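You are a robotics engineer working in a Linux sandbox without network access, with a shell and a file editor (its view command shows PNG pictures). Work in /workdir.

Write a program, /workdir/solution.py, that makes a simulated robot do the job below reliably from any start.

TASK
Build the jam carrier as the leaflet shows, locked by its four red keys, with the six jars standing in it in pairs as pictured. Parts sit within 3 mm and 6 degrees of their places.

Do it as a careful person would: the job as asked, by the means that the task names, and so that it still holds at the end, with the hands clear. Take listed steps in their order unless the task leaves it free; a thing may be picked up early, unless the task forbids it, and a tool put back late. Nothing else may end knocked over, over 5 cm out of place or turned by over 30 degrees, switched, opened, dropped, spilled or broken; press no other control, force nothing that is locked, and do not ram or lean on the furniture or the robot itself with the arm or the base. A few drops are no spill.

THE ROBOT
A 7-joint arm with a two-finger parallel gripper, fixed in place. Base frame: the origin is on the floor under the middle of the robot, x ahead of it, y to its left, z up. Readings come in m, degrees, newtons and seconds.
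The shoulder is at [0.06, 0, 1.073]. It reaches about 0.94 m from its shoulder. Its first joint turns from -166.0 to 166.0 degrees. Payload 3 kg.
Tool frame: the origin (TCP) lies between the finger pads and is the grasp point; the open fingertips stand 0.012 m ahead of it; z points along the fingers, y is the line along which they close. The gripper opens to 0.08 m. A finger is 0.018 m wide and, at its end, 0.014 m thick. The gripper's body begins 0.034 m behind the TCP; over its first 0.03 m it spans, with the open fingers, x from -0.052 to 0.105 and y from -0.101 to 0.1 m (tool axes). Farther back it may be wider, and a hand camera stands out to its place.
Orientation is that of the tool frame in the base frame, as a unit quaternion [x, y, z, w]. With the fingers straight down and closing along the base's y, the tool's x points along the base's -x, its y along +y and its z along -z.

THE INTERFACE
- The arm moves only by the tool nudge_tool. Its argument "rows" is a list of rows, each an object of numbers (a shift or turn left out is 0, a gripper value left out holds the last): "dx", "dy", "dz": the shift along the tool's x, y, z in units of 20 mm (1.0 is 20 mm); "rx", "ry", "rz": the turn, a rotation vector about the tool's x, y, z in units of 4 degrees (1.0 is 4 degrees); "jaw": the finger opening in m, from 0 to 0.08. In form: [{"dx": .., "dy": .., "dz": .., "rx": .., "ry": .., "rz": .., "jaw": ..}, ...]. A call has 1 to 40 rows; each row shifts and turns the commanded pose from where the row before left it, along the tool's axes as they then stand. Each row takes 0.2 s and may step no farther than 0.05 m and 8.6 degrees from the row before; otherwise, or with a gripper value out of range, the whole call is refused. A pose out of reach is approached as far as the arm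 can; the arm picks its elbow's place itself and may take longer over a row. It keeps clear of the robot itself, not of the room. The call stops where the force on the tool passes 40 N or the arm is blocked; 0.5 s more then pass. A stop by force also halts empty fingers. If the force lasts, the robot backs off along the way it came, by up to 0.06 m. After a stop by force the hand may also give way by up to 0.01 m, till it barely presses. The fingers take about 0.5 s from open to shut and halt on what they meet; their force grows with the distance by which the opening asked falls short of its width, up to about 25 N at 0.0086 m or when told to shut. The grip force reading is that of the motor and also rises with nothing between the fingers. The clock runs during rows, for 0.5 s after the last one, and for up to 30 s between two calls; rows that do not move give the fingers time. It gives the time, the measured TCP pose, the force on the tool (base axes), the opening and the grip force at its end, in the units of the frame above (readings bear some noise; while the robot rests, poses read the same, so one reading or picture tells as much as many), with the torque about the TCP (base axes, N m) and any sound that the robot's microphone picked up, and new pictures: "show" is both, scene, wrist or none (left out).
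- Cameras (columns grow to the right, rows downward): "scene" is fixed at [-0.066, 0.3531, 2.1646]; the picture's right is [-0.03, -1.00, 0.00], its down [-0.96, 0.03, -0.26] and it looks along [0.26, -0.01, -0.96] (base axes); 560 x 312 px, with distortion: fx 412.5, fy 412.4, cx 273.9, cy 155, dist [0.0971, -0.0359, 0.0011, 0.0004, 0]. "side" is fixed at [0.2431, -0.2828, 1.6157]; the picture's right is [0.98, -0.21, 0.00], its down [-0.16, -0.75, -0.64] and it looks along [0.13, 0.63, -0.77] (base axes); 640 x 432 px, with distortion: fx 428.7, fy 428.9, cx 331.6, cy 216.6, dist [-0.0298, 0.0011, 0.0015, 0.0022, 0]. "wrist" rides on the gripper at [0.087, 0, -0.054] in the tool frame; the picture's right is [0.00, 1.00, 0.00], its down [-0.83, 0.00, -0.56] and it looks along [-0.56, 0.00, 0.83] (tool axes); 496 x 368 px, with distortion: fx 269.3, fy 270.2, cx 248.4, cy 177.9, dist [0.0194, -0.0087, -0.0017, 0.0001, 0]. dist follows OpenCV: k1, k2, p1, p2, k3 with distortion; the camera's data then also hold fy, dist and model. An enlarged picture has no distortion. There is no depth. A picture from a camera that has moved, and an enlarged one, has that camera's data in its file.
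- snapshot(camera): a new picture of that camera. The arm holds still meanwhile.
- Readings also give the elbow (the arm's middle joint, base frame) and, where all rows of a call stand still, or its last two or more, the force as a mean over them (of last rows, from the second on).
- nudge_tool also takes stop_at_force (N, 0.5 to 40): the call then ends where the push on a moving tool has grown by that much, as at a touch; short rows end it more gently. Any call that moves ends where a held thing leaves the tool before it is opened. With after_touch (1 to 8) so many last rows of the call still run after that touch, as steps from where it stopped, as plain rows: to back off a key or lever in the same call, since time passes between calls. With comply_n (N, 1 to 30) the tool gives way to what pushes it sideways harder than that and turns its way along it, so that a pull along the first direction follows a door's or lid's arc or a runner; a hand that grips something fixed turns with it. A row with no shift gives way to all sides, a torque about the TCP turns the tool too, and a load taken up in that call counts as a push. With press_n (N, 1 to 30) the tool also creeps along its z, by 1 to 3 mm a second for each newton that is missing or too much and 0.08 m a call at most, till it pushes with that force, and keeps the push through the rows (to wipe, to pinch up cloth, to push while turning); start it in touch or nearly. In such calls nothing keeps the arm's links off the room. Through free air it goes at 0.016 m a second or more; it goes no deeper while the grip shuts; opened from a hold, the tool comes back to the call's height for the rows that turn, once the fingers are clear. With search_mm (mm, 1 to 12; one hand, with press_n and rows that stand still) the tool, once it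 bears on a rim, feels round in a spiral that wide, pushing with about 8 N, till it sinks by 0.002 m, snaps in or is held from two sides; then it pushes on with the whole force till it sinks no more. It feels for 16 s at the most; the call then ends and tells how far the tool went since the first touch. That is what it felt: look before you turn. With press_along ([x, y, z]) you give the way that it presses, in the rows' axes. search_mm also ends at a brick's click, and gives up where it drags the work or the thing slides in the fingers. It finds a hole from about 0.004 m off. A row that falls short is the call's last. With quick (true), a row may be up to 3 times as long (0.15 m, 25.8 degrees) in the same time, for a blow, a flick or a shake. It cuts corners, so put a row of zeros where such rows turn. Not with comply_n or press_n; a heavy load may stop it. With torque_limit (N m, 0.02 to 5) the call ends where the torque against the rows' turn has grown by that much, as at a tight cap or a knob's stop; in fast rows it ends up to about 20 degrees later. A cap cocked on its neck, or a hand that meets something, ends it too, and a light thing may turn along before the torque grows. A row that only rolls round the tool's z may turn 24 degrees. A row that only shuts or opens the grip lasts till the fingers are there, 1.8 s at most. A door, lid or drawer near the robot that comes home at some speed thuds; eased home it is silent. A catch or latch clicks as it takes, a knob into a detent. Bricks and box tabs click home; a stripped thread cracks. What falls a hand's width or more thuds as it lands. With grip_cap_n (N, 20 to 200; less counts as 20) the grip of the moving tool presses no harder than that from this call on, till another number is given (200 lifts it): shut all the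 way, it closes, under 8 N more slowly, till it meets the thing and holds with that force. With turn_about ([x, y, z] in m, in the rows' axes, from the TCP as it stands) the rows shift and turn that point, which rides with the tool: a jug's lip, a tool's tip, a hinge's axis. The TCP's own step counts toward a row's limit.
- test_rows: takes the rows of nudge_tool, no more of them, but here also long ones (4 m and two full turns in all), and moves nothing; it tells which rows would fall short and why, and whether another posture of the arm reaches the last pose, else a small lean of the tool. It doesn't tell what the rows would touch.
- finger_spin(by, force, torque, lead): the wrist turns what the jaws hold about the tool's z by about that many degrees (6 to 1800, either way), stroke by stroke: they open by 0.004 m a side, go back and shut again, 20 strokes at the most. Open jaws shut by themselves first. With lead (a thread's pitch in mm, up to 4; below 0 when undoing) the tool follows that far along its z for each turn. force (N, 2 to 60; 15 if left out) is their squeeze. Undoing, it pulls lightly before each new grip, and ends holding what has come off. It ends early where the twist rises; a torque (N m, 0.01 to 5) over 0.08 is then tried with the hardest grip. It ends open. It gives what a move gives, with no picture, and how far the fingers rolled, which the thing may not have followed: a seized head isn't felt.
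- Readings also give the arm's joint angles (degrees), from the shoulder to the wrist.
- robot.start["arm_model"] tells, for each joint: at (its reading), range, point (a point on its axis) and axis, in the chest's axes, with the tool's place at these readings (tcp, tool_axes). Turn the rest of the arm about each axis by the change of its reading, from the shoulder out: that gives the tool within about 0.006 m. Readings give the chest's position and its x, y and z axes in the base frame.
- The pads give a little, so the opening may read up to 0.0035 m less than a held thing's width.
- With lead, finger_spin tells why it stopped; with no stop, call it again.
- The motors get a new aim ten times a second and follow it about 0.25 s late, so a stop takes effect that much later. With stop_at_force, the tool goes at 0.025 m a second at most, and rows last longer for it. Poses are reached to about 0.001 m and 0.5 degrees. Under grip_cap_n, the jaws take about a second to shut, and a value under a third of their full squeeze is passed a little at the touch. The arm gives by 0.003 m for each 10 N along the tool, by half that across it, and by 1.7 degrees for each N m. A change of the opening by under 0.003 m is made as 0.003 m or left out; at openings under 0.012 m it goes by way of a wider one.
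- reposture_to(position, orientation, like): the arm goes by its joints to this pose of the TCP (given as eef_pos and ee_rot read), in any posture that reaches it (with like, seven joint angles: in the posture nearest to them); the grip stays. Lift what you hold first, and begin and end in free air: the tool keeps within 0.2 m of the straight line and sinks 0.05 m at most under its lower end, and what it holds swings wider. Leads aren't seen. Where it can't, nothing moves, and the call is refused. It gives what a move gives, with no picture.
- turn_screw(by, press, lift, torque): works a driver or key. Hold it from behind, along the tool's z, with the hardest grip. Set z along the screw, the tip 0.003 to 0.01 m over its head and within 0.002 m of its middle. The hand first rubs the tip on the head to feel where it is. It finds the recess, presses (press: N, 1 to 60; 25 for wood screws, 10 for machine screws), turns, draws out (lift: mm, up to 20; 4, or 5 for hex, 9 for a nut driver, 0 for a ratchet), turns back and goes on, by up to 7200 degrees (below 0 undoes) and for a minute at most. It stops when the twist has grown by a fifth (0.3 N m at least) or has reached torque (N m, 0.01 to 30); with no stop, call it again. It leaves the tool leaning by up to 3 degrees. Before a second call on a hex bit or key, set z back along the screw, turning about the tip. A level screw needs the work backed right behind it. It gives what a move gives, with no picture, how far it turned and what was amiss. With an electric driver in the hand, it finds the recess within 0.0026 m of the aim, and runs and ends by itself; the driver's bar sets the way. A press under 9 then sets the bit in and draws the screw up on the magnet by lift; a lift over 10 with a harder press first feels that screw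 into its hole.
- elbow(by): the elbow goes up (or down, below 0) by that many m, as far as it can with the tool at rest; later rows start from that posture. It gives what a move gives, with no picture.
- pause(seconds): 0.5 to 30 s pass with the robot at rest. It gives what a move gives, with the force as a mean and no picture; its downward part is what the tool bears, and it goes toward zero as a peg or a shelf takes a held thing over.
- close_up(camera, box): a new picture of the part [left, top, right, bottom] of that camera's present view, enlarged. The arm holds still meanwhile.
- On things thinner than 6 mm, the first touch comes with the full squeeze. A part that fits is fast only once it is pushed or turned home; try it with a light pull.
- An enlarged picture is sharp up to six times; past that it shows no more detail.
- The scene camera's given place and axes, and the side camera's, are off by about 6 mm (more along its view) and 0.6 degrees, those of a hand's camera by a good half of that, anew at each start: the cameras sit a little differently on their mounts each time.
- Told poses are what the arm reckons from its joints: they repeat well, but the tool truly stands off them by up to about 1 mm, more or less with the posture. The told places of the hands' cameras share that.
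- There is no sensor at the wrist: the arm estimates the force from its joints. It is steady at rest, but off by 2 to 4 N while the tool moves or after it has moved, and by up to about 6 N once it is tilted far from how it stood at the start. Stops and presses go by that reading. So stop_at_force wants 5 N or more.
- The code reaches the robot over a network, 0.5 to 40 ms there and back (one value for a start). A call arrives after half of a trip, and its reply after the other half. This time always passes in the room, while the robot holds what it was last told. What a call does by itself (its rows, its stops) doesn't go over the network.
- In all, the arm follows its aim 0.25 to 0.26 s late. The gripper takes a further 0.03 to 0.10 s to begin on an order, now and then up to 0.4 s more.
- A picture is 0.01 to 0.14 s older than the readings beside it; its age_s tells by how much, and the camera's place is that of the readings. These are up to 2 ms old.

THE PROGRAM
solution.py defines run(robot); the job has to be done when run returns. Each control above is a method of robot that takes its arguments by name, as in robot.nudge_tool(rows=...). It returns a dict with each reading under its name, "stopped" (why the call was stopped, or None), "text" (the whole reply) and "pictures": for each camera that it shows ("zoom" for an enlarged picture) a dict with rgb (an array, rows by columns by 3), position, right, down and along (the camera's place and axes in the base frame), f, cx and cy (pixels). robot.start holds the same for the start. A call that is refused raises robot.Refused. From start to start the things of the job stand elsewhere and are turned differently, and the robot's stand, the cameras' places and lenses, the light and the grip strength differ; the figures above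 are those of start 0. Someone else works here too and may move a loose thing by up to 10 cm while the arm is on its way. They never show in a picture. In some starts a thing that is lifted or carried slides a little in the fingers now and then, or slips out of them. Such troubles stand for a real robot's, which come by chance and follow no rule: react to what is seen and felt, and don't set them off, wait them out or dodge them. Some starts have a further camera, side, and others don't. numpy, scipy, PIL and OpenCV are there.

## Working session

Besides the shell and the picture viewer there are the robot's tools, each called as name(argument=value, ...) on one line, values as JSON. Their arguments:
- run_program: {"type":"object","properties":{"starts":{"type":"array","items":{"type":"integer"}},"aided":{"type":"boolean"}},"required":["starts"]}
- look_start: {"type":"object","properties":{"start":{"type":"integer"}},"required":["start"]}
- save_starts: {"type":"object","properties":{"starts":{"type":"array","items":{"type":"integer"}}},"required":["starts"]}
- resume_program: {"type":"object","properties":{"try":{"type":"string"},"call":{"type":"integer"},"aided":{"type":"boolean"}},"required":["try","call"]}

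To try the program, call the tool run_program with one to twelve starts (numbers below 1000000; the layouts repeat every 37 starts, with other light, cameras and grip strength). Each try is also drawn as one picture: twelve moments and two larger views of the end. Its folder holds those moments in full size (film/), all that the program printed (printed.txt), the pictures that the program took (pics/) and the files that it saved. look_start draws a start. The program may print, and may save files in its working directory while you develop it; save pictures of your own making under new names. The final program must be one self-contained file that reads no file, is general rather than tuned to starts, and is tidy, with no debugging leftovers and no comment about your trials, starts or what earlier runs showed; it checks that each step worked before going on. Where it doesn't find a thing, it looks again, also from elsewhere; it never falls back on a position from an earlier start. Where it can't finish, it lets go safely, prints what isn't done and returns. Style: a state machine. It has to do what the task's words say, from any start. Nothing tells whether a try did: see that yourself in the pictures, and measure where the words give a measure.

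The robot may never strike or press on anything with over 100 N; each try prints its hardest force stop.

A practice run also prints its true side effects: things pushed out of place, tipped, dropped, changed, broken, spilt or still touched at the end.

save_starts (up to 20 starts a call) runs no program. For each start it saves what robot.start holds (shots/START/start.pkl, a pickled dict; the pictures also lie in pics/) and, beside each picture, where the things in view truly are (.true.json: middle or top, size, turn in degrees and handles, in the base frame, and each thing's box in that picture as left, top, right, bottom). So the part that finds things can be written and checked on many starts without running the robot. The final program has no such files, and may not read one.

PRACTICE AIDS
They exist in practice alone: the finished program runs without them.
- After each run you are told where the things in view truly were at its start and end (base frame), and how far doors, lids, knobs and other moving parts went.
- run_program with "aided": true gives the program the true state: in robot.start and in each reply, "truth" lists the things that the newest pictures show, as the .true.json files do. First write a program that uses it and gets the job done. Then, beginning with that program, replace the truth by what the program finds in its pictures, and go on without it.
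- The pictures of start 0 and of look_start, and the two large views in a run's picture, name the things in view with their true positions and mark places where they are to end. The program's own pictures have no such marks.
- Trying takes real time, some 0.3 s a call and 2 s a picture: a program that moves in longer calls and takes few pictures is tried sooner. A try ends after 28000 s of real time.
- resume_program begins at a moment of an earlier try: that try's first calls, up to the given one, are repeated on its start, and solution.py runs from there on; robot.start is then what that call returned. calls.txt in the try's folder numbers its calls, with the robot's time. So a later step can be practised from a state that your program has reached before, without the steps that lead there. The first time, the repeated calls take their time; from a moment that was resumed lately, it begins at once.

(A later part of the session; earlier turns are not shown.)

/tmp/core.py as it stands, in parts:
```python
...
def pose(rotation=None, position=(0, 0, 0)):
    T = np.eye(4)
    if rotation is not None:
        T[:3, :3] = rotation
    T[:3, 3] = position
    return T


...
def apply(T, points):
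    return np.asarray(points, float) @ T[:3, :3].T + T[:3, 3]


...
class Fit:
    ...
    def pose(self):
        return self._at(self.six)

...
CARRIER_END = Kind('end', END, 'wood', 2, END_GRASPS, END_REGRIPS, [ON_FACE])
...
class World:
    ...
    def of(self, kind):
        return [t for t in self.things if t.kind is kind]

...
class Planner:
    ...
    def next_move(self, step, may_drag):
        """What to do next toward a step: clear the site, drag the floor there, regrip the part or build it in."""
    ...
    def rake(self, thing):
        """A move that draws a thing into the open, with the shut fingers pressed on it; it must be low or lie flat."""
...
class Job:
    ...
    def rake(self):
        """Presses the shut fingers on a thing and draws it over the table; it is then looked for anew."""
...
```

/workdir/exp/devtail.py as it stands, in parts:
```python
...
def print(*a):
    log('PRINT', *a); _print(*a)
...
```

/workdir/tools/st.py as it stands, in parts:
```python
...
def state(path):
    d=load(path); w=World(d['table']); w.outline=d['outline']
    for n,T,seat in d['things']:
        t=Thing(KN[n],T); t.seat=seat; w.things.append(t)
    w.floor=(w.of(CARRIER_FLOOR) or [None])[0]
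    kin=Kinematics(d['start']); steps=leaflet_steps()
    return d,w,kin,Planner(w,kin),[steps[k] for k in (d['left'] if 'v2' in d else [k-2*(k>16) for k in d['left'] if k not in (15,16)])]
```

```bash
cd /workdir && sed -n 130,509p src/e_plan.py
```

```text
                    return move
        self.room = step.room
        if hold is not None:
            return Move(world.floor, hold, self.site, 'drag')
        if step.method in BAR_SHOVES:
            return self.shove(step)
        loose = [t for t in world.of(step.kind) if t.seat is None]
        strays = [t for t in loose if t.stance or intrusion(t.middle, world.floor.pose, CARRIER_ROOM) > -10]
        return (self.build(step, strays) if 0 < len(strays) < len(loose) else None) or self.build(step, loose)

    def movable(self):
        return [t for t in self.world.things if t.kind in MOVABLE and t.seat is None]

    def shove(self, step):
        """A move that takes the bar as it hangs in the carrier, to slide it along."""
        bar, hold, options = self.world.bar, BAR_SHOVES[step.method], []
        for seat, entry in step.goals:
            turn = np.argmin([apart(bar.seat @ turn, seat)[1] for turn in bar.kind.turns])
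            if step is CENTRE_BAR or (inv(seat) @ bar.seat)[0, 3] < 0:
                cost = self.costs([bar.pose @ bar.kind.turns[turn] @ hold.pose], hold.width + hold.room, self.world.obstacles())
                options.append((cost[0], Move(bar, hold._replace(pick=Access(turn)), entry, step.method, step, seat)))
        return min(options, key=lambda option: option[0])[1]

    def build(self, step, loose):
        """A move that builds one of these things in, or else brings one nearer to that."""
        world, kind = self.world, step.kind
        entries = [world.floor.pose @ entry for _, entry in step.goals]
        arrivals = self.narrow(kind.grasps, entries, world.obstacles(*loose), 'drop', room=4, backs=(0,))
        options = [(hold.cost + np.linalg.norm(thing.middle - self.kinematics.shoulder) / 100, thing, hold)
                   for thing in loose for hold in self.picks(arrivals, kind, thing.pose, world.obstacles())[:1]]
        if options:
            _, thing, hold = min(options, key=lambda option: option[0])
            seat, entry = step.goals[hold.drop.number]
            return Move(thing, hold, entry, step.method, step, seat)
        loose.sort(key=lambda t: t.stance)
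        attempts = (functools.partial(self.aside, onward=arrivals), functools.partial(self.make_room, onward=arrivals), self.rake)
        for attempt, thing in itertools.product(attempts, loose if arrivals else ()):
            move = attempt(thing)
            if move:
                return move
        return None

    def grid(self, pitch):
        """Places on the table within easy reach."""
        span = np.arange(-760, 761, pitch)
        places = np.array([(x, y, 0) for x in span for y in span if 330 < np.hypot(x, y) < 750], float)
        places += np.r_[self.kinematics.shoulder[:2], self.world.table]
        return places[self.world.inside(places, TABLE_MARGIN) > 0]

    def spots(self, thing, rest, avoid):
        """Poses on free parts of the table, outside the room of the site, the roomiest first."""
        world = self.world
        others = np.vstack([apply(T, shape.cloud[::3]) for shape, T in world.bodies(thing)] + self.lane + list(avoid))
        tree = cKDTree(others[:, :2])
        places = self.grid(25)
        places = places[(tree.query(places[:, :2])[0] > 25) & (np.linalg.norm((places - thing.middle)[:, :2], axis=1) > 30)]
        centred = shift(*-apply(rest, thing.shape.middle)[:2]) @ rest
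        outline = apply(centred, thing.shape.cloud[::9])
        needed, ranked = self.room if thing.kind in MOVABLE else FLOOR_ROOM, []
        for yaw in range(0, 1 if thing.kind in JARS and rest is UPRIGHT else 360, 30):
            points = apply(spin(Z, yaw), outline) + places[:, None]
            room = tree.query(points[..., :2])[0].min(1)
            reach = apply(spin(Z, yaw) @ centred, thing.kind.reach) + places[:, None]
            depth = np.maximum(intrusion(points, self.site, needed).max(1), intrusion(reach, self.site, CARRIER_ROOM).max(1))
            free = (room > 14) & (depth < -8) & (world.inside(points, TABLE_MARGIN).min(1) > -10)
            cost = 0.05 * np.linalg.norm(places - thing.middle, axis=1) - np.minimum(room, 90)
            ranked += [(cost[k], shift(*places[k]) @ spin(Z, yaw) @ centred) for k in np.flatnonzero(free)]
        return [(T, None) for _, T in sorted(ranked, key=lambda spot: spot[0])][:300]

    def slots(self, thing, rest):
        """Free poses in the racks, each with its slot: a snug one for an upright plate, a wide one for a plate leaning on end."""
        world, thickness = self.world, 2 * thing.shape.high[1]
        centred = shift(*-apply(rest, thing.shape.middle)[:2]) @ rest
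        length = apply(centred, thing.shape.corners)[:, 0].max()
        tree = cKDTree(world.obstacles(thing, *world.of(RACK_OF_SIDES), *world.of(RACK_OF_ENDS)).points)
        options = []
        for slot in SLOTS:
            (half, _, top), play = slot.rack.shape.high, slot.width - thickness
            for sense in ([0] * int(play == 1)) if rest is UPRIGHT else [1, -1] * int(slot.width > 8):
                leaning = slot._replace(rack=world.of(slot.rack)[0], lean=sense * np.degrees(np.arctan(play / (top - 8))))
                for share, turn in itertools.product((0, 0.5, -0.5, 0.9, -0.9), BOTH_WAYS):
                    T = leant(leaning) @ leaning.rack.pose @ shift(share * (half - length), slot.y, 8) @ turn @ centred
                    far = np.linalg.norm((T[:3, 3] - self.kinematics.shoulder)[:2])
                    if tree.query(apply(T, thing.shape.cloud[::3]))[0].min() > 10:
                        options.append((abs(share) - min(play, 3) + max(far - 700, 0) / 60, T, leaning))
        return [(T, slot) for _, T, slot in sorted(options, key=lambda option: option[0])]

    def aside(self, thing, onward=None, avoid=(), ignoring=()):
        """A move that takes a thing from where it is and parks it."""
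        picks = self.picks(thing.kind.grasps + thing.kind.regrips, thing.kind, thing.pose, self.world.obstacles(*ignoring))
        return self.park(thing, picks, onward, avoid, ignoring)

    def park(self, thing, holds, onward=None, avoid=(), ignoring=()):
        """A move that puts a thing down in the handiest rest that one of the holds allows.

        With `onward`, it goes where one of those holds can take it or, if it is not yet upright, where it can be turned further.
        """
        def suiting(rests, choice):
            return [hold for hold in choice if any(bare.clearance(rest @ turn @ hold.pose, hold.width + 10) > 0.9
                                                   for rest in rests for turn in BOTH_WAYS)]

        def leeway(hold):
            return slotted or beside.clearance(spot @ kind.turns[hold.pick.number] @ hold.pose, hold.width + hold.room) > 4

        kind, others = thing.kind, self.world.bodies(thing, *ignoring)
        bare, beside = Obstacles([], -8 * (kind in PLATES)), Obstacles(others, self.world.table - 4)
        for number, rest in enumerate(kind.rests[:thing.stance + 1]):
            slotted, fitting = kind in PLATES and number < 2, suiting([rest], holds)
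            following = suiting(kind.rests[:number], suiting([rest], kind.regrips))[:12] if number else (onward or [])[:8]
            if onward and number == thing.stance and self.picks(following, kind, thing.pose, self.world.obstacles(*ignoring)):
                break
            for spot, slot in (self.slots(thing, rest) if slotted else self.spots(thing, rest, avoid)) if fitting else ():
                obstacles = Obstacles(others + [(thing.shape, spot)], self.world.table)
                for hold in self.narrow(fitting[:12], [spot @ T for T in kind.turns], obstacles, 'drop', room=10)[:1]:
                    entry = spot @ kind.turns[hold.drop.number]
                    if slot and self.costs([leant(slot, -1) @ entry @ hold.pose], hold.width, beside) == np.inf:
                        continue
                    if not (onward and following) or any(map(leeway, self.picks(following, kind, spot, obstacles))):
                        return Move(thing, hold, entry, 'slot_in' if slot else 'set_down', slot=slot)
        return None

    def make_room(self, thing, onward=None):
        """A move that takes away something that keeps the hand from this thing."""
        near = sorted((t for t in self.movable() if t is not thing),
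                      key=lambda t: np.linalg.norm(apply(t.pose, t.shape.cloud) - thing.middle, axis=1).min())[:4]
        ring = np.array([thing.middle + r * level(a) for r in (50, 100) for a in range(0, 360, 20)])
        for group in [g for size in (1, 2, 3) for g in itertools.combinations(near, size)]:
            for blocker in group if self.aside(thing, onward, ignoring=group) else ():
                move = self.aside(blocker, avoid=[ring])
                if move:
                    return move
        return None

    def rake(self, thing):
        """A move that draws a thing into the open, with the shut fingers pressed on it; it must be low or lie flat."""
        world, kind, shape = self.world, thing.kind, thing.shape
        upward = shape.normals @ thing.pose[2, :3] > 0.85
        normal = shape.normals[upward.argmax()]
        if kind in JARS or not upward.any() or np.ptp(shape.corners @ normal) > (40 if kind is RED_KEY and thing.stance else 21):
            return None
        inward = cKDTree(shape.rim[:, :3]).query(shape.skin)[0] * upward
        face = shape.skin[inward > min(inward.max() - 1, 5)]
        touches = [face[np.linalg.norm(face - shape.middle - share * size, axis=1).argmin()]
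                   for size in np.diag(shape.high - shape.low) for share in (0, 0.2, -0.2, 0.4, -0.4)]
        holds = [Hold(np.linalg.norm(touch - thing.middle) / 15 + (touch - thing.middle)[2] / 3 + abs(lean) / 30,
                      inv(thing.pose) @ shift(*touch) @ spin(Z, yaw) @ grasp(0, tip_depth(lean) + 6, lean), 0, 0)
                 for touch in apply(thing.pose, np.unique(touches, axis=0))
                 for yaw in range(0, 360, 30) for lean in (0, 25, -25, 45, -45)]
        holds = self.narrow(holds, [thing.pose], world.obstacles(), 'pick')[:40]
        flat = resting(shape, pose(Rotation.align_vectors([Z], [thing.pose[:3, :3] @ normal])[0].as_matrix() @ thing.pose[:3, :3]))
        flat = shifted(flat, (thing.middle - apply(flat, shape.middle)) * (1, 1, 0) + world.table * Z)
        others, fallback = world.obstacles(thing), None

        def passes(hold, way):
            tools = [shifted(thing.pose @ hold.pose, share * way - 4 * Z) for share in np.linspace(0, 1, 8)]
            low = shifted(tools[-1], (world.table + 19 - tools[-1][2, 3]) * Z)
            return min(others.clearance(T, 0) for T in tools) > 1 and self.costs([low], 0, others) < np.inf

        for gain, way in self.outlets(thing, others) if holds else ():
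            for hold in itertools.islice((hold for hold in holds if passes(hold, way)), 1):
                move = Move(thing, hold, shifted(flat, way), 'rake')
                obstacles = Obstacles(world.bodies(thing) + [(shape, move.entry)], world.table)
                if self.picks(kind.grasps + kind.regrips, kind, move.entry, obstacles):
                    return move
                if fallback is None and gain > 5:
                    fallback = move
        return fallback

    def outlets(self, thing, others):
        """Straight ways along which a thing can slide, each with its gain in room within easy reach, the best first."""
        def room(way):
            beyond = max(np.linalg.norm((thing.middle + way - self.kinematics.shoulder)[:2]) + thing.shape.radius - 760, 0)
            return min(tall.query((thing.middle + way)[:2])[0], 140) + min(every.query(points + way)[0].min(), 25) - beyond

        def rubbing(way):
            return (every.query(points + way, distance_upper_bound=2.5)[0] < np.inf).sum()

        points, every = apply(thing.pose, thing.shape.cloud[::2]) + 3.5 * Z, cKDTree(others.points)
        tall = cKDTree(others.points[others.points[:, 2] > self.world.table + 35, :2])
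        most, ways = 1.3 * rubbing(0 * Z) + 2, []
        for direction in map(level, range(0, 360, 20)):
            for far in range(5, 200, 5):
                if rubbing(far * direction) > most or self.world.inside(points + far * direction, TABLE_MARGIN).min() < -20:
                    break
                if far % 25 == 0:
                    ways.append((room(far * direction) - room(0 * Z) - 0.15 * far, far * direction))
        return sorted(ways, key=lambda option: -option[0])[:50]

    def best_site(self):
        """Where to build: the floor's pose there, and the grasp that drags it there if it has to move."""
        world, floor = self.world, self.world.floor
        things = [t for t in world.things if t is not floor and t.kind is not CARRIER_END]
        clouds = [np.vstack([apply(t.pose, t.shape.rim[::14, :3]), t.corners]) for t in things]
        points, first = np.vstack(clouds), np.cumsum([0] + [len(c) for c in clouds[:-1]])
        reaches = np.vstack([apply(t.pose, t.kind.reach) for t in things])
        prices = np.array([MOVABLE.get(t.kind, 1000.0) + 100 * (t in self.stuck) for t in things])
        feet = np.array([(x, y, 0) for x in (-150, 150) for y in (-80, 80)])

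        def price(depths):
            return np.where(depths > 0, prices, 0.3 * np.clip(1 + depths / 15, 0, 1)).sum()

        def depths_in(T):
            return np.maximum(np.maximum.reduceat(intrusion(points, T, ROOM), first),
                              intrusion(reaches, T, CARRIER_ROOM).reshape(len(things), -1).max(1))

        sites = [floor.pose] + [shift(*place) @ spin(Z, heading(floor.pose[:3, 0]) + turn)
                                for place in self.grid(20) if np.linalg.norm(place - floor.pose[:3, 3]) < 280
                                for turn in range(-130, 131, 10)]
        sites = [T for T in sites if T is floor.pose or world.inside(apply(T, feet)).min() > -15]
        costs = np.array([price(depths_in(T)) + (0 if T is floor.pose else 1.5 + np.dot(apart(T, floor.pose), (0.005, 0.012)))
                          for T in sites])
        fixed = world.obstacles(floor, *[t for t in world.things if t.kind in MOVABLE or t.kind is CARRIER_END])
        best = (np.inf, floor.pose, None)
        for k in np.argsort(costs):
            T = sites[k]
            if costs[k] >= min(best[0], 500):
                break
            cost = costs[k] + self.lean_strain(T)
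            cost += self.strain(T, fixed) if cost < best[0] else 0
            if cost >= best[0]:
                continue
            if T is floor.pose:
                best = (cost, T, None)
                continue
            path = self.drag_path(T)
            swept = np.max([intrusion(points, step, FLOOR_ROOM) for step in path[1:]], 0)
            depths = np.maximum(depths_in(T), np.maximum.reduceat(swept, first))
            cost += price(depths) - price(depths_in(T))
            obstacles = world.obstacles(floor, *[t for t, depth in zip(things, depths) if depth > 0])
            for hold in CARRIER_FLOOR.grasps if cost < best[0] else ():
                tools = [step @ hold.pose for step in path]
                if np.ptp(self.kinematics.solve(tools)[0][:, 6]) < 180:
                    strain = self.costs(tools, hold.width + hold.room, obstacles, rises=(0, 40, HOVER), least=4).max()
                    best = min(best, (cost + strain / 4, T, hold), key=lambda site: site[0])
        return best[1:]

    def drag_path(self, site):
        """The floor's poses from where it lies to a site."""
        start = self.world.floor.pose
        way, turn = site[:3, 3] - start[:3, 3], wrap(heading(site[:3, 0]) - heading(start[:3, 0]))
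        return [shifted(start, share * way) @ spin(Z, share * turn) for share in np.linspace(0, 1, 9)]

    def lean_strain(self, site):
        """What it costs the arm to lean in to the keys and dividers, also if the carrier shifts; it goes by reach and turn."""
        outward = (site[:3, 3] - self.kinematics.shoulder) * (1, 1, 0)
        reach, turn = 15 * round(np.linalg.norm(outward) / 15), 5 * round(wrap(heading(site[:3, 0]) - heading(outward), 180) / 5)
        if (reach, turn) not in self.lean_strains:
            T = shift(self.kinematics.shoulder[0] + reach, self.kinematics.shoulder[1], self.world.table) @ spin(Z, turn)
            tools = [T @ end @ tool for tool in (KEY_TOOL, DIVIDER_TOOL) for end in BOTH_WAYS]
            costs = self.costs(tools, 20, Obstacles([], self.world.table - 10), (0, HOVER))
            flips = 0.02 * np.abs(self.kinematics.solve(tools)[0][:, 2])
            shifts = [shifted(T, far * X) @ spin(Z, a) @ end @ KEY_TOOL for far in (12, -12) for a in (6, -6) for end in BOTH_WAYS]
            brittle = (self.kinematics.solve(shifts)[1] < 3).sum()
            self.lean_strains[reach, turn] = (costs + flips)[:2].sum() + (costs + flips)[2:].min() + 1.5 * brittle
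        return self.lean_strains[reach, turn]

    def strain(self, site, obstacles):
        """What the poses cost that leave the arm the least choice."""
        keys = [site @ end @ KEY_TOOL for end in BOTH_WAYS]
        sides = [site @ end @ shift(0, 64, 24) @ turn @ grasp(-33, 38) for end in BOTH_WAYS for turn in BOTH_WAYS]
        ends = [site @ end @ shift(-142, 0, 0) @ spin(Z, a) @ grasp(0, 152) for end in BOTH_WAYS for a in (90, -90)]
        bars = [site @ end @ shift(x, 0, 128) @ grasp(-20, 15) for end in BOTH_WAYS for x in (-245, 90)]
        costs = self.costs(keys + sides + ends + bars, 20, obstacles)
        for k in (10, 12):
            if obstacles.clearance(bars[k - 10], 20, (BAR, inv(grasp(-20, 15)))) < 15:
                costs[k] = np.inf
        return 0.2 * costs[:2].sum() + costs[2:10].reshape(4, 2).min(1).sum() + costs[10:].reshape(2, 2).max(1).min()

    def view(self, target, distance, azimuths, elevations, thing=None):
        """The first of these views on a place that the arm can take, unless a later one shows much more of the thing."""
        tools = [shift(*target) @ spin(Z, azimuth) @ DOWN @ spin(Y, elevation - 55.8) @ shift(*-apply(CAMERA, distance * Z))
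                 for azimuth in azimuths for elevation in elevations]
        costs = self.costs(tools, 80, self.world.obstacles(), rises=(0,), least=15)
        tools = [tool for tool, cost in zip(tools, costs) if cost < 1 and self.near_enough(apply(tool, (0, 0, -120)))]
        if thing is None or not tools:
            return tools[0] if tools else None
        points = apply(thing.pose, thing.shape.skin[::3])
        hidden = np.array([hidden_by(self.world.bodies(thing), points, (tool @ CAMERA)[:3, 3]).mean() for tool in tools])
        return tools[np.argmax(hidden < hidden.min() + 0.15)]

    def near_enough(self, point):
        """Whether a point is near enough to the robot or to the things for no wall to be feared there."""
        return self.world.outline is None or np.linalg.norm((point - self.kinematics.shoulder)[:2]) < 520 \
            or self.world.inside(point, 170) > 0

    def route(self, start, joints, goal, onward, gap, obstacles, load=None):
        """Joint angles that lead from straight above or beside the start to straight above or beside the goal, or None.

        The way is clear of everything and as low as may be, and ends in a posture that suits the pose `onward`.
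        """
        def room(T):
            return obstacles.clearance(T, gap, load)

        def leads(end, gate):
            sideways = np.linalg.norm((gate - end)[:2, 3]) > 10
            least = np.clip(room(end) - 1, 3.5 if sideways else None, 15)
            shares = np.linspace(1, 0, int(apart(end, gate)[0] / 10) + 1, endpoint=False)
            return all(room(between(end, gate, share)) > least for share in shares)

        def options():
            if load:
                relief = Relief(obstacles, gap, load)
                gates = [next((gate for gate in self.gates(end, other, q, relief) if leads(end, gate[0])), None)
                         for end, other, q in zip(ends, ends[::-1], postures)]
                for swerve in (200, 0) if all(gates) else ():
                    yield self.bent(gates[0][1], gates[1][1], relief, load, swerve)
            for rise in (None, 0, 40, 80, 120, 170, 230, 300):
                gates = [self.lifted(end, q, end[2, 3] if rise is None else max(start[2, 3], goal[2, 3]) + rise)
                         for end, q in zip(ends, postures)]
                if leads(start, gates[0][0]) and leads(goal, gates[1][0]):
                    yield self.sweep([q for _, q in gates])

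        ends, postures = (start, goal), (joints, self.kinematics.leading_to([goal], self.kinematics.solve([onward])[0])[0][0])
        for sweep in options() if obstacles.clearance(goal, gap) > 0 else ():
            across, arms = self.kinematics.forward(sweep)[0], self.kinematics.forearm(sweep)
            if all(room(T) > 18 and obstacles.arm_clearance(arm) > 5 for T, arm in zip(across[1:], arms[1:])):
                return sweep
        return None

    def gates(self, end, other, joints, relief):
        """Poses in free air near one end of a way, each with its joint angles, the lowest and nearest first."""
        offsets = np.array([0 * Z] + [far * level(a) for far in (25, 50, 90, 140) for a in range(0, 360, 30)])
        offsets[:, 2] = (relief.lowest(end, offsets) - end[2, 3]).clip(0)
        costs = offsets[:, 2] + 0.3 * np.linalg.norm(offsets, axis=1) + 0.2 * np.linalg.norm(offsets + (end - other)[:3, 3], axis=1)
        tools = [shifted(end, offset) for offset in offsets[costs.argsort()]
                 if not offset[:2].any() or self.world.inside(end[:3, 3] + offset) > 0]
        q, spare = self.kinematics.settle([end] + tools, [joints] * (len(tools) + 1))
        return [(T, posture) for T, posture, left in zip(tools, q[1:], spare[1:])
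                if left > min(spare[0], 6) - 2 and abs(posture[4] - joints[4]) < 40]

    def bent(self, first, last, relief, load, swerve):
        """A sweep bent so that the load goes low and round what is tall, for it to come to no harm if it slips."""
        kinematics, (shape, within) = self.kinematics, load
        sweep = np.linspace(first, last, max(len(self.sweep([first, last])), 12))
        tools = kinematics.forward(sweep)[0]
        offsets = np.array(list(itertools.product(*[range(-swerve, swerve + 1, 25)] * 2, [0])), float)
        home, moves = len(offsets) // 2, offsets - offsets[:, None]
        allowed = np.abs(moves).max(2) < 51
        costs, choices = np.where(np.arange(len(offsets)) == home, 0, np.inf), []
        for before, T in zip(tools, tools[1:]):
            corners, places = apply(T @ within, shape.corners), T[:3, 3] + offsets
            fall = relief.lowest(T, offsets) - T[2, 3] + corners[:, 2].min() - self.world.table
            risk = 1 + fall / 25 + np.clip(60 - self.world.inside(corners.mean(0) + offsets), 0, None) / 40
            reach = np.linalg.norm((places - 200 * T[:3, 2] - kinematics.shoulder)[:, :2], axis=1)
            safe = (self.world.inside(places) > 0) & (reach > 350) & (reach < 740)
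            risk[~safe & offsets.any(1)] = np.inf
            length = np.linalg.norm(moves + (T - before)[:3, 3], axis=2) + np.linalg.norm(moves, axis=2) / 4 + 3
            totals = np.where(allowed, costs[:, None] + length * risk, np.inf)
            costs = totals.min(0)
            choices.append(totals.argmin(0))
        path = [home]
        for choice in choices[::-1]:
            path.append(choice[path[-1]])
        bends = gaussian_filter1d(offsets[path[::-1]], 0.8, axis=0)
        bends[[0, -1]] = 0
        tools[:, :3, 3] += bends
        least = np.array([tools[0, 2, 3], *map(relief.lowest, tools[1:-1]), tools[-1, 2, 3]])
        way = np.cumsum([0] + [np.hypot(*(b - a)[:2, 3]) + 2 * apart(a, b)[1] for a, b in zip(tools, tools[1:])])
        tools[1:-1, 2, 3] = (least - 1.2 * np.abs(way - way[:, None])).max(1)[1:-1]
        q, spare = kinematics.settle(tools, sweep)
        smooth = spare.min() > min(spare[0], spare[-1], 4) - 2 and np.abs(np.diff(q, axis=0)).max() < 25
        return self.sweep(q) if smooth else sweep

    def lifted(self, T, joints, height):
        """The pose raised to a height and drawn in as far as the arm's reach asks, with its joint angles."""
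        inward = unit((self.kinematics.shoulder - T[:3, 3]) * (1, 1, 0))
        tools = [shifted(T, (height - T[2, 3]) * Z + drawn * inward) for drawn in range(0, 300, 20)]
        q, spare = self.kinematics.settle(tools, [joints] * len(tools))
        best = np.argmax(spare > min(spare.max(), 0) - 4)
        return tools[best], q[best]

    def sweep(self, postures):
        """Even steps of the joints through some postures, each step a small one for the tool."""
        def at(shares):
            return np.stack([np.interp(shares, np.linspace(0, 1, len(postures)), angles) for angles in np.transpose(postures)], 1)

        shares = np.linspace(0, 1, 120)
        dense = self.kinematics.forward(at(shares))[0]
        way = np.cumsum([0] + [np.max(np.divide(apart(a, b), (19, 3.7))) + 1e-6 for a, b in zip(dense, dense[1:])])
        return at(np.interp(np.linspace(0, way[-1], int(way[-1]) + 2), way, shares))
```

```bash
cd /workdir && cat tools/st.py; cat /tmp/r60.py; ls runs/033_start42 | head -40; grep -n -i "trouble" runs/033_start42/log.txt | cut -c1-200 | head -30
```

```text
"""offline: job from a saved state"""
import sys; sys.path.insert(0,'/workdir/tools')
from show import *
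KN={v.name:v for v in list(vars(core).values())+JARS if isinstance(v,Kind)}
def state(path):
    d=load(path); w=World(d['table']); w.outline=d['outline']
    for n,T,seat in d['things']:
        t=Thing(KN[n],T); t.seat=seat; w.things.append(t)
    w.floor=(w.of(CARRIER_FLOOR) or [None])[0]
    kin=Kinematics(d['start']); steps=leaflet_steps()
    return d,w,kin,Planner(w,kin),[steps[k] for k in (d['left'] if 'v2' in d else [k-2*(k>16) for k in d['left'] if k not in (15,16)])]
import sys; sys.path.insert(0,'/workdir/tools')
from st import *
np.set_printoptions(precision=0,suppress=True,linewidth=200)
for n in ('0213','0238','0262'):
    d,w,kin,pl,steps=state(f'runs/032_start60/state_{n}.pkl')
    for k in range(5):
        t=time.time(); m=pl.next_move(steps[0],False)
        if m is None: print(n,'None'); break
        th=m.thing; r=lambda p: np.linalg.norm((p-kin.shoulder)[:2])
        new=apply(m.entry if m.step is None else w.floor.pose@m.entry,th.shape.middle)
        print(n,m.method,th.kind.name,th.middle,'r %.0f'%r(th.middle),'->',new,'r %.0f'%r(new),'%.0fs'%(time.time()-t))
        if m.step: break
        th.pose=m.entry
calls.txt
film
film.png
fits.pkl
log.txt
p001.pkl
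p002.pkl
p003.pkl
p004.pkl
p005.pkl
p006.pkl
p007.pkl
p008.pkl
p009.pkl
p010.pkl
p011.pkl
p012.pkl
p013.pkl
p014.pkl
p015.pkl
p016.pkl
p017.pkl
p018.pkl
p019.pkl
p020.pkl
p021.pkl
p022.pkl
p023.pkl
p024.pkl
p025.pkl
p026.pkl
p027.pkl
p028.pkl
p029.pkl
p030.pkl
p031.pkl
p032.pkl
p033.pkl
p034.pkl
p035.pkl
85:TROUBLE let go on purpose call 121 pic 43
114:TROUBLE the arm was stopped on its way: the held thing left the tool; the commanded pose is now the measured one call 150 pic 53
135:TROUBLE the fingers met something on their way to the end call 175 pic 63
157:TROUBLE the fingers met something on their way to the end call 200 pic 73
179:TROUBLE the fingers met something on their way to the end call 224 pic 83
201:TROUBLE the fingers met something on their way to the end call 250 pic 93
223:TROUBLE the fingers met something on their way to the end call 274 pic 103
246:TROUBLE the fingers met something on their way to the end call 299 pic 113
```

```bash
cd /workdir && sed -n 1,130p src/e_plan.py | sed -n 20,130p; grep -n "class Thing" -A32 src/d_world.py; grep -n "def note" -A12 src/d_world.py
```

```text
    It is brought to `hover` above that pose, held off it in one of the ways `askew`; `within` is how near its seat it must be seen.
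    """

    def __init__(self, kind, method, seats, away=0.0, proud=0.0, turns=None, room=LATE_ROOM, hover=HOVER, askew=(UPRIGHT,),
                 within=3.0):
        self.kind, self.method, self.room, self.within = kind, method, room, within
        self.hovers = [shift(0, 0, hover) @ T for T in askew]
        self.goals = [(end @ seat @ turn, end @ shift(-away, 0, proud) @ seat @ turn)
                      for end, seat in seats for turn in turns or kind.turns]


THREAD_BAR, PUSH_BAR, CENTRE_BAR = [
    Step(HANDLE_BAR, method, [(end, shift(x, 0, 128)) for end in BOTH_WAYS], away, turns=[UPRIGHT], hover=30)
    for method, x, away in (('thread_bar', -95, 148), ('push_bar', 0, 0), ('centre_bar', 0, 0))]


def leaflet_steps():
    """The steps in the leaflet's order, but for those of the bar, which come before the last two keys."""
    def pair(kind, method, seat, **options):
        return [Step(kind, method, [(end, seat)], **options) for end in BOTH_WAYS]

    return (pair(CARRIER_END, 'slide_on', shift(-95) @ spin(Z, 90), away=47, room=ROOM, hover=45)
            + pair(RED_KEY, 'drop_key', shift(-108.5, 0, 4), proud=4, turns=[UPRIGHT], room=ROOM, hover=60,
                   askew=[shift(-8)], within=6)
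            + pair(CARRIER_SIDE, 'hang_side', shift(0, 64, 24))
            + [Step(LONG_DIVIDER, 'set_divider', [(UPRIGHT, shift(0, 0, 18))], askew=[spin(Z, 24), spin(Z, -24)])]
            + pair(SHORT_DIVIDER, 'cross_divider', shift(30.4, 0, 24) @ spin(Z, 90), proud=8)
            + [Step(JARS[k], 'stand_jar', [(UPRIGHT, shift(61 * (k - 1), y, 24))], within=5) for k in (1, 0, 2) for y in (-32, 32)]
            + pair(RED_KEY, 'pin_bar', shift(-108.5, 0, 124), proud=3, turns=[UPRIGHT], hover=52, askew=[shift(-5)], within=6))


class Move:
    """A thing, the hold on it and where it is lowered: in the carrier for a step, else on the table or into a slot."""

    def __init__(self, thing, hold, entry, method, step=None, seat=None, slot=None):
        self.thing, self.hold, self.width = thing, hold, hold.width
        self.entry, self.method, self.step, self.seat, self.slot = entry, method, step, seat, slot


def intrusion(points, T, room):
    """How deep each point reaches into the room of a carrier standing at T."""
    x, y, z = np.moveaxis(np.abs(apply(inv(T), points)), -1, 0)
    return np.max([np.where(z >= height, np.minimum(length - x, width - y), -99) for length, width, height in room], 0)


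def leant(slot, share=1.0):
    """The turn that takes a plate from standing straight in a slot to leaning in it."""
    axis = slot.rack.pose @ shift(0, slot.y, (8 + slot.rack.shape.high[2]) / 2)
    return axis @ spin(X, share * slot.lean) @ inv(axis)


class Planner:
    def __init__(self, world, kinematics):
        self.world, self.kinematics = world, kinematics
        self.lean_strains = {}
        self.site, self.room, self.lane, self.stuck = None, ROOM, [], []

    def costs(self, tools, gaps, obstacles, rises=(0, 15, 40, 70, HOVER), least=0.8, back=0):
        """For each pose of the tool, what it costs to come down to it, the last `back` along the fingers; infinite where it can't."""
        q, spare = self.kinematics.solve(tools)
        spare = np.minimum(spare, self.kinematics.leading_to([shifted(T @ shift(0, 0, -back), rises[-1] * Z) for T in tools], q)[1])
        forearms, gaps = self.kinematics.forearm(q), np.broadcast_to(gaps, len(tools))
        costs = np.full(len(tools), np.inf)
        for k in np.flatnonzero(spare > 2):
            room = obstacles.arm_clearance(forearms[k])
            for behind, rise in [(behind, 0) for behind in range(0, back, 15)] + [(back, rise) for rise in rises]:
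                if room > least:
                    room = min(room, obstacles.clearance(shifted(tools[k] @ shift(0, 0, -behind), rise * Z), gaps[k]))
            if room > least:
                costs[k] = max(8 - room, 0) ** 2 / 8 + max(14 - spare[k], 0) ** 2 / 40 + max(abs(q[k, 4]) - 70, 0) / 40
        return costs

    def narrow(self, holds, poses, obstacles, choice, room=np.inf, backs=(0, 30)):
        """The holds that work on a part at one of the poses, the cheapest first, each with its access noted as `choice`."""
        found = []
        for back in backs:
            if holds:
                gaps = [hold.width + min(room, hold.room) for hold in holds for _ in poses]
                costs = self.costs([T @ hold.pose for hold in holds for T in poses], gaps, obstacles, back=back).reshape(len(holds), -1)
                found += [hold._replace(cost=hold.cost + cost.min() + back / 15, **{choice: Access(cost.argmin(), back)})
                          for hold, cost in zip(holds, costs) if cost.min() < np.inf]
                holds = [hold for hold, cost in zip(holds, costs) if cost.min() == np.inf]
        return sorted(found, key=lambda hold: hold.cost)

    def picks(self, holds, kind, T, obstacles):
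        return self.narrow(holds, [T @ turn for turn in kind.turns], obstacles, 'pick')

    def next_move(self, step, may_drag):
        """What to do next toward a step: clear the site, drag the floor there, regrip the part or build it in."""
        world = self.world
        self.site, hold = self.best_site() if may_drag else (world.floor.pose, None)
        path = [] if hold is None else self.drag_path(self.site)
        self.lane = [apply(T, FLOOR.cloud[::5]) for T in path]
        for thing in self.movable():
            points = apply(thing.pose, thing.shape.cloud)
            in_lane = any(intrusion(points, T, FLOOR_ROOM).max() > 0 for T in path[1:])
            hemmed = may_drag and intrusion(apply(thing.pose, thing.kind.reach), self.site, CARRIER_ROOM).max() > 0
            in_way = in_lane or intrusion(points, self.site, step.room[:1]).max() > 8
            if in_way or hemmed or intrusion(points, self.site, step.room).max() > (0 if may_drag else 8):
                for room in (step.room, step.room[:1]) if in_way else (step.room,):
                    self.room = room
                    move = self.aside(thing) or self.make_room(thing)
                    if move:
                        return move
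                if in_way and may_drag and thing not in self.stuck:
                    self.stuck.append(thing)
                    return self.next_move(step, may_drag)
                self.room = FLOOR_ROOM
                move = self.aside(thing) if in_lane else in_way and self.rake(thing)
                if move or in_lane:
                    return move
107:class Thing:
108-    """`seat` is the pose in the carrier, once the thing is built in; `stood` is the pose from which it was last taken."""
109-
110-    def __init__(self, kind, T):
111-        self.kind, self.shape, self.pose, self.stood, self.seat = kind, kind.shape, T, T, None
112-
113-    @property
114-    def middle(self):
115-        return apply(self.pose, self.shape.middle)
116-
117-    @property
118-    def corners(self):
119-        return apply(self.pose, self.shape.corners)
120-
121-    @property
122-    def stance(self):
123-        """The number of the rest that the thing is in; one more than there are if it is tilted."""
124-        likeness = [max(self.pose[2, :3] @ (rest @ turn)[2, :3] for turn in self.kind.turns) for rest in self.kind.rests]
125-        return int(np.argmax(likeness + [0.98]))
126-
127-    @property
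128-    def sight(self):
129-        """The part of the shape by which the thing is best seen."""
130-        return self.kind.sight if self.pose[2, 2] > 0.9 else self.shape
131-
132-    @property
133-    def level_frame(self):
134-        """A frame at the thing's middle with z up and x along the thing."""
135-        along = self.pose[:3, 0] if abs(self.pose[2, 0]) < 0.7 else self.pose[:3, 2]
136-        return shift(*self.middle) @ spin(Z, heading(along))
137-
138-
139-class World:
173:    def note(self, thing, T):
174-        """Takes note of a thing's pose. The bar counts as built in wherever it hangs in an end."""
175-        if thing is self.floor:
176-            self.place_carrier(T)
177-        thing.pose = T
178-        if thing.kind is HANDLE_BAR:
179-            thing.seat = inv(self.floor.pose) @ T if self.ends_passed() else None
180-
181-    def ends_passed(self):
182-        """The number of ends that the bar passes through."""
183-        holes = apply(inv(self.bar.pose) @ self.floor.pose, [(-95, 0, 136), (95, 0, 136)])
184-        return (np.abs(holes - BAR.middle) < (121, 7, 7)).all(1).sum()
185-
```

```bash
cd /workdir && cat > /tmp/r42.py <<'E'
import sys; sys.path.insert(0,'/workdir/tools')
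from st import *
np.set_printoptions(precision=1,suppress=True,linewidth=200)
import glob
for p in ['runs/033_start42/state_0168.pkl']+sorted(glob.glob('runs/033_start42/state_02*.pkl'))[:2]+['runs/033_start62/state_0160.pkl']:
    d,w,kin,pl,steps=state(p)
    t=time.time(); m=pl.next_move(steps[0],False)
    print(p, None if m is None else (m.method,m.thing.kind.name),'%.0fs'%(time.time()-t))
    for th in w.of(CARRIER_END):
        if th.seat is None and th.stance:
            print(' end',th.middle,th.pose[2,:3], 'stance',th.stance)
            t=time.time(); r=pl.rake(th)
            print('  rake',None if r is None else (apply(r.entry,th.shape.middle)-th.middle),'%.0fs'%(time.time()-t))
E
OMP_NUM_THREADS=1 python /tmp/r42.py
```

```text
runs/033_start42/state_0168.pkl ('set_down', 'end') 1s
 end [234.6 562.1 771.7] [ 0.4 -0.9 -0.2] stance 2
  rake [ 23.5   8.6 -26.8] 3s
runs/033_start42/state_0217.pkl ('set_down', 'end') 1s
 end [236.8 561.6 770.2] [-0.3  0.9 -0.2] stance 2
  rake [ 23.5   8.6 -25.3] 3s
runs/033_start42/state_0242.pkl ('set_down', 'end') 1s
 end [237.5 562.6 769.5] [ 0.3 -0.9 -0.2] stance 2
  rake [ 23.5   8.6 -24.6] 3s
runs/033_start62/state_0160.pkl None 3s
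 end [570.  541.4 760.7] [-0.2  1.  -0.1] stance 2
  rake None 2s
```

```bash
cd /workdir && cat tools/rep.py; cat exp/devtail.py; grep -n "" runs/033_start42/calls.txt | sed -n '160,176p' | cut -c1-160; ls runs/033_start42/state_*; grep -n "def apart" -A6 src/a_geometry.py
```

```text
def rep(p,*pairs):
    s=open(p).read()
    for a,b in pairs:
        assert s.count(a)==1,(a,s.count(a)); s=s.replace(a,b)
    open(p,'w').write(s)


# ================================================================ development only
import resource, pickle, base64, sys, time, traceback, zlib
from PIL import Image as _Image
np.set_printoptions(precision=1, suppress=True, linewidth=220)
_LOG = []
_D = dict(calls=0, pics=0, last=None, clock=0)
def log(*a):
    with open('log.txt', 'a') as f: f.write(' '.join(' '.join(str(x) for x in a).split(' ') if a[0] == 'PRINT' else ' '.join(str(x) for x in a).split()).replace('[ ', '[').replace(' ]', ']') + '\n')
_print = print
def print(*a):
    log('PRINT', *a); _print(*a)
class _Robot:
    def __init__(s, r): s.r = r; s.start = r.start; s.Refused = r.Refused
    def __getattr__(s, n):
        f = getattr(s.r, n)
        def g(**k):
            _D['calls'] += 1
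            try: r = f(**k)
            except s.Refused as e: log('   REFUSED', n, str(e)[:300], k.get('like')); raise
            r = r; _D['last'] = r; _D['clock'] = r.get('clock') or _D['clock']
            if r.get('stopped'): log('   STOP', n, r['stopped'], '|', r['text'][:300].replace('\n', ' '))
            snd = [l for l in r['text'].split('\n') if 'sound' in l.lower() or 'hear' in l.lower()]
            if snd: log('   SOUND', snd)
            return r
        return g
_rd = Arm._read
def _read2(self, reply):
    _rd(self, reply); self.force = np.array(reply['wrist_force'])
Arm._read = _read2
_NAMES = {id(v): k for k, v in list(globals().items()) if isinstance(v, Shape)}
_pic = Arm.picture
def _picture(self, *a, **k):
    p = _pic(self, *a, **k); _D['pics'] += 1; p.n = _D['pics']; p.drawn = []
    pickle.dump(dict(rgb=p.rgb.clip(0, 255).round().astype(np.uint8), f=p.f, c=p.c, tool=p.tool, camera=p.camera, gap=self.gap, grey=self.grey, truth=_D['last'].get('truth')), open('p%03d.pkl' % p.n, 'wb'))
    return p
Arm.picture = _picture
_fit = Fit.__init__
def _fit_init(self, shape, guess, pictures, slack, *a, **k):
    _fit(self, shape, guess, pictures, slack, *a, **k)
    who = sys._getframe(1).f_code.co_name
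    if who not in ('fit', 'calibrate'):
        log('   fit', who, _NAMES.get(id(shape), 'group'), [getattr(p, 'n', 0) for p in pictures], 'six', self.six, 'sup %.2f n %d' % (self.support, self.seen))
        with open('fits.pkl', 'ab') as f:
            pickle.dump(dict(who=who, shape=_NAMES.get(id(shape)) or [(_NAMES[id(s)], T) for s, T in shape.bodies], guess=guess, pose=self.pose, slack=slack, frame=self.frame, colour=self.colour,
                             pics=[getattr(p, 'n', 0) for p in pictures], others=[(_NAMES[id(s)], T) for s, T in self.others]), f)
Fit.__init__ = _fit_init
_mv = Arm.move
def _move(self, *poses, **k):
    ok = _mv(self, *poses, **k)
    if poses and (not ok or not k.get('free', True) or k.get('feel')):
        d = (self.tool[:3, 3] - poses[-1][:3, 3]); job = _D['job']
        R = job.world.floor.pose[:3, :3] if job.world.floor else np.eye(3)
        extra = ''
        if job.held is not None and job.move.step: extra = 'part-seat %s' % six_of(shift(*-job.move.seat[:3,3]) @ job.in_carrier() @ inv(pose(job.move.seat[:3,:3])))
        log('   move', sys._getframe(1).f_code.co_name, ok, 'err', d @ R, 'ang %.2f' % apart(self.tool, poses[-1])[1], 'F', self.force @ R, 'gap %.1f' % self.gap, extra)
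    return ok
Arm.move = _move
_open = Arm.open
def _open2(self, gap):
    _open(self, gap)
    if gap == 0: log('   closed %.1f' % self.gap, 'F', self.force)
Arm.open = _open2
_sb = Job.see_bar
def _sb2(self, pictures):
    ok = _sb(self, pictures); b = self.world.bar
    log('   RESULT bar', ok, None if b.seat is None else apply(b.seat, BAR.middle)); return ok
Job.see_bar = _sb2
_seated = Job.seated
def _seated2(self, thing, seat, fit, *a):
    ok = _seated(self, thing, seat, fit, *a)
    M = shift(*apply(seat, thing.shape.middle))
    log('   RESULT', thing.kind.name, ok, six_of(inv(M) @ inv(self.world.floor.pose) @ fit.pose @ inv(seat) @ M), 'sup %.2f n %d' % (fit.support, fit.seen))
    return ok
Job.seated = _seated2
_tinit = Trouble.__init__
def _tinit2(self, m, lost=None): _tinit(self, m, lost); log('   TROUBLE', m[:150], 'call', _D['calls'], 'pic', _D['pics'])
Trouble.__init__ = _tinit2
_expect = Job.expect
def _expect2(self, T, within, points=None):
    P = self.move.thing.shape.corners if points is None else points
    log('   expect %.1f of %.1f' % (np.linalg.norm(apply(self.in_carrier(), P) - apply(T, P), axis=1).max(), within), six_of(shift(*-T[:3,3]) @ self.in_carrier() @ inv(pose(T[:3,:3])))); return _expect(self, T, within, points)
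_rec = recognise
def recognise(kind, pictures, known, middle, radius, fallen=False, hints=()):
    T = _rec(kind, pictures, known, middle, radius, fallen, hints)
    if fallen:
        log('   FOUND', kind.name, [p.n for p in pictures], None if T is None else (apply(T, kind.shape.middle), 'up', T[2, :3].round(2)))
        with open('recs.pkl', 'ab') as f: pickle.dump(dict(kind=kind.name, pics=[p.n for p in pictures], known=[(_NAMES[id(s)], P, c) for s, P, c in known], middle=middle, radius=radius, T=T, hints=hints), f)
    return T
Job.expect = _expect2
def _dump(job):
    kinds = {v.name: v for v in list(globals().values()) + JARS if isinstance(v, Kind)}
    w = job.world
    return dict(v2=1, table=w.table, outline=w.outline, things=[(t.kind.name, t.pose, t.seat) for t in w.things], mount=job.arm.mount, grey=job.arm.grey, aim=job.arm.aim, jaw=job.arm.jaw,
                left=[job._all.index(s) for s in job.steps], may_drag=job.may_drag, calls=_D['calls'], pics=_D['pics'], start={k: v for k, v in _D['start'].items() if k in ('arm_model', 'chest axes', 'chest position')},
                cams={n: {k: (v if k != 'rgb' else v.shape) for k, v in c.items()} for n, c in _D['start']['pictures'].items()})
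def _load(robot, d):
    kinds = {v.name: v for v in list(globals().values()) + JARS if isinstance(v, Kind)}
    robot.start = dict(robot.start, **d['start'])
    robot.start['pictures'] = {n: dict(c, rgb=np.zeros(c['rgb'], np.uint8)) for n, c in d['cams'].items()}
    job = Job(robot); w = job.world; w.table, w.outline = d['table'], d['outline']
    for n, T, seat in d['things']:
        t = Thing(kinds[n], T); t.seat = seat; w.things.append(t)
    w.floor = w.of(CARRIER_FLOOR)[0]
    job.arm.mount, job.arm.grey, job.arm.aim, job.arm.jaw, job.may_drag = d['mount'], d['grey'], d['aim'], d['jaw'], d['may_drag']
    job._all = list(job.steps); job.steps = [job._all[k] for k in (d['left'] if 'v2' in d else [k - 2 * (k > 16) for k in d['left'] if k not in (15, 16)])]
    _D['calls'], _D['pics'] = d['calls'], d['pics']
    return job
def _wrap(name):
    f = getattr(Job, name)
    def g(self):
        if name == 'choose':
            pickle.dump(_dump(self), open('state_%04d.pkl' % _D['calls'], 'wb'))
            if STOP_LEFT is not None and len(self.steps) <= STOP_LEFT: log('dev stop'); return None
        t = time.process_time(); m = self.move
        log('==', name, (m.thing.kind.name if m and name != 'choose' else 'left %d' % len(self.steps)), 'call', _D['calls'], 't', _D['clock'], 'cpu %.0f' % t, 'mb', resource.getrusage(0).ru_maxrss >> 10, 'q', self.arm.joints.round())
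        return f(self)
    g.__name__ = name
    setattr(Job, name, g)
for _n in STATES:
    if hasattr(Job, _n): _wrap(_n)
def run(robot):
    robot = _Robot(robot)
    try:
        if RESUME:
            job = _load(robot, min([pickle.loads(zlib.decompress(base64.b64decode(r))) for r in RESUME], key=lambda d: np.linalg.norm(d['aim'][:3, 3] - 1000 * np.array(robot.start['eef_pos'])))); first = job.choose
        else:
            job = Job(robot); job._all = list(job.steps); first = job.survey
        _D['job'] = job; _D['start'] = robot.start
        job.run(first)
    except Exception:
        print(traceback.format_exc()[-1200:])
    pickle.dump(_dump(job), open('state_end.pkl', 'wb'))
    _print('steps left', len(job.steps), 'troubles', open('log.txt').read().count('TROUBLE'))
160:160 279.1 s snapshot
161:161 295.0 s nudge_tool
162:162 295.0 s close_up
163:163 297.8 s nudge_tool
164:164 297.8 s close_up
165:165 311.4 s nudge_tool
166:166 311.4 s snapshot
167:167 314.1 s nudge_tool
168:168 314.1 s snapshot
169:169 319.5 s nudge_tool
170:170 319.5 s snapshot
171:171 319.5 s close_up
172:172 320.8 s nudge_tool
173:173 320.8 s close_up
174:174 321.6 s nudge_tool
175:175 323.2 s nudge_tool
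176:176 324.7 s nudge_tool
runs/033_start42/state_0035.pkl
runs/033_start42/state_0054.pkl
runs/033_start42/state_0072.pkl
runs/033_start42/state_0106.pkl
runs/033_start42/state_0139.pkl
runs/033_start42/state_0168.pkl
runs/033_start42/state_0193.pkl
runs/033_start42/state_0217.pkl
runs/033_start42/state_0242.pkl
runs/033_start42/state_0267.pkl
runs/033_start42/state_0292.pkl
runs/033_start42/state_0316.pkl
runs/033_start42/state_end.pkl
53:def apart(A, B):
54-    """The distance and the angle between two poses."""
55-    d = six_of(inv(A) @ B)
56-    return np.linalg.norm(d[:3]), np.linalg.norm(d[3:])
57-
58-
59-def between(A, B, share):
```

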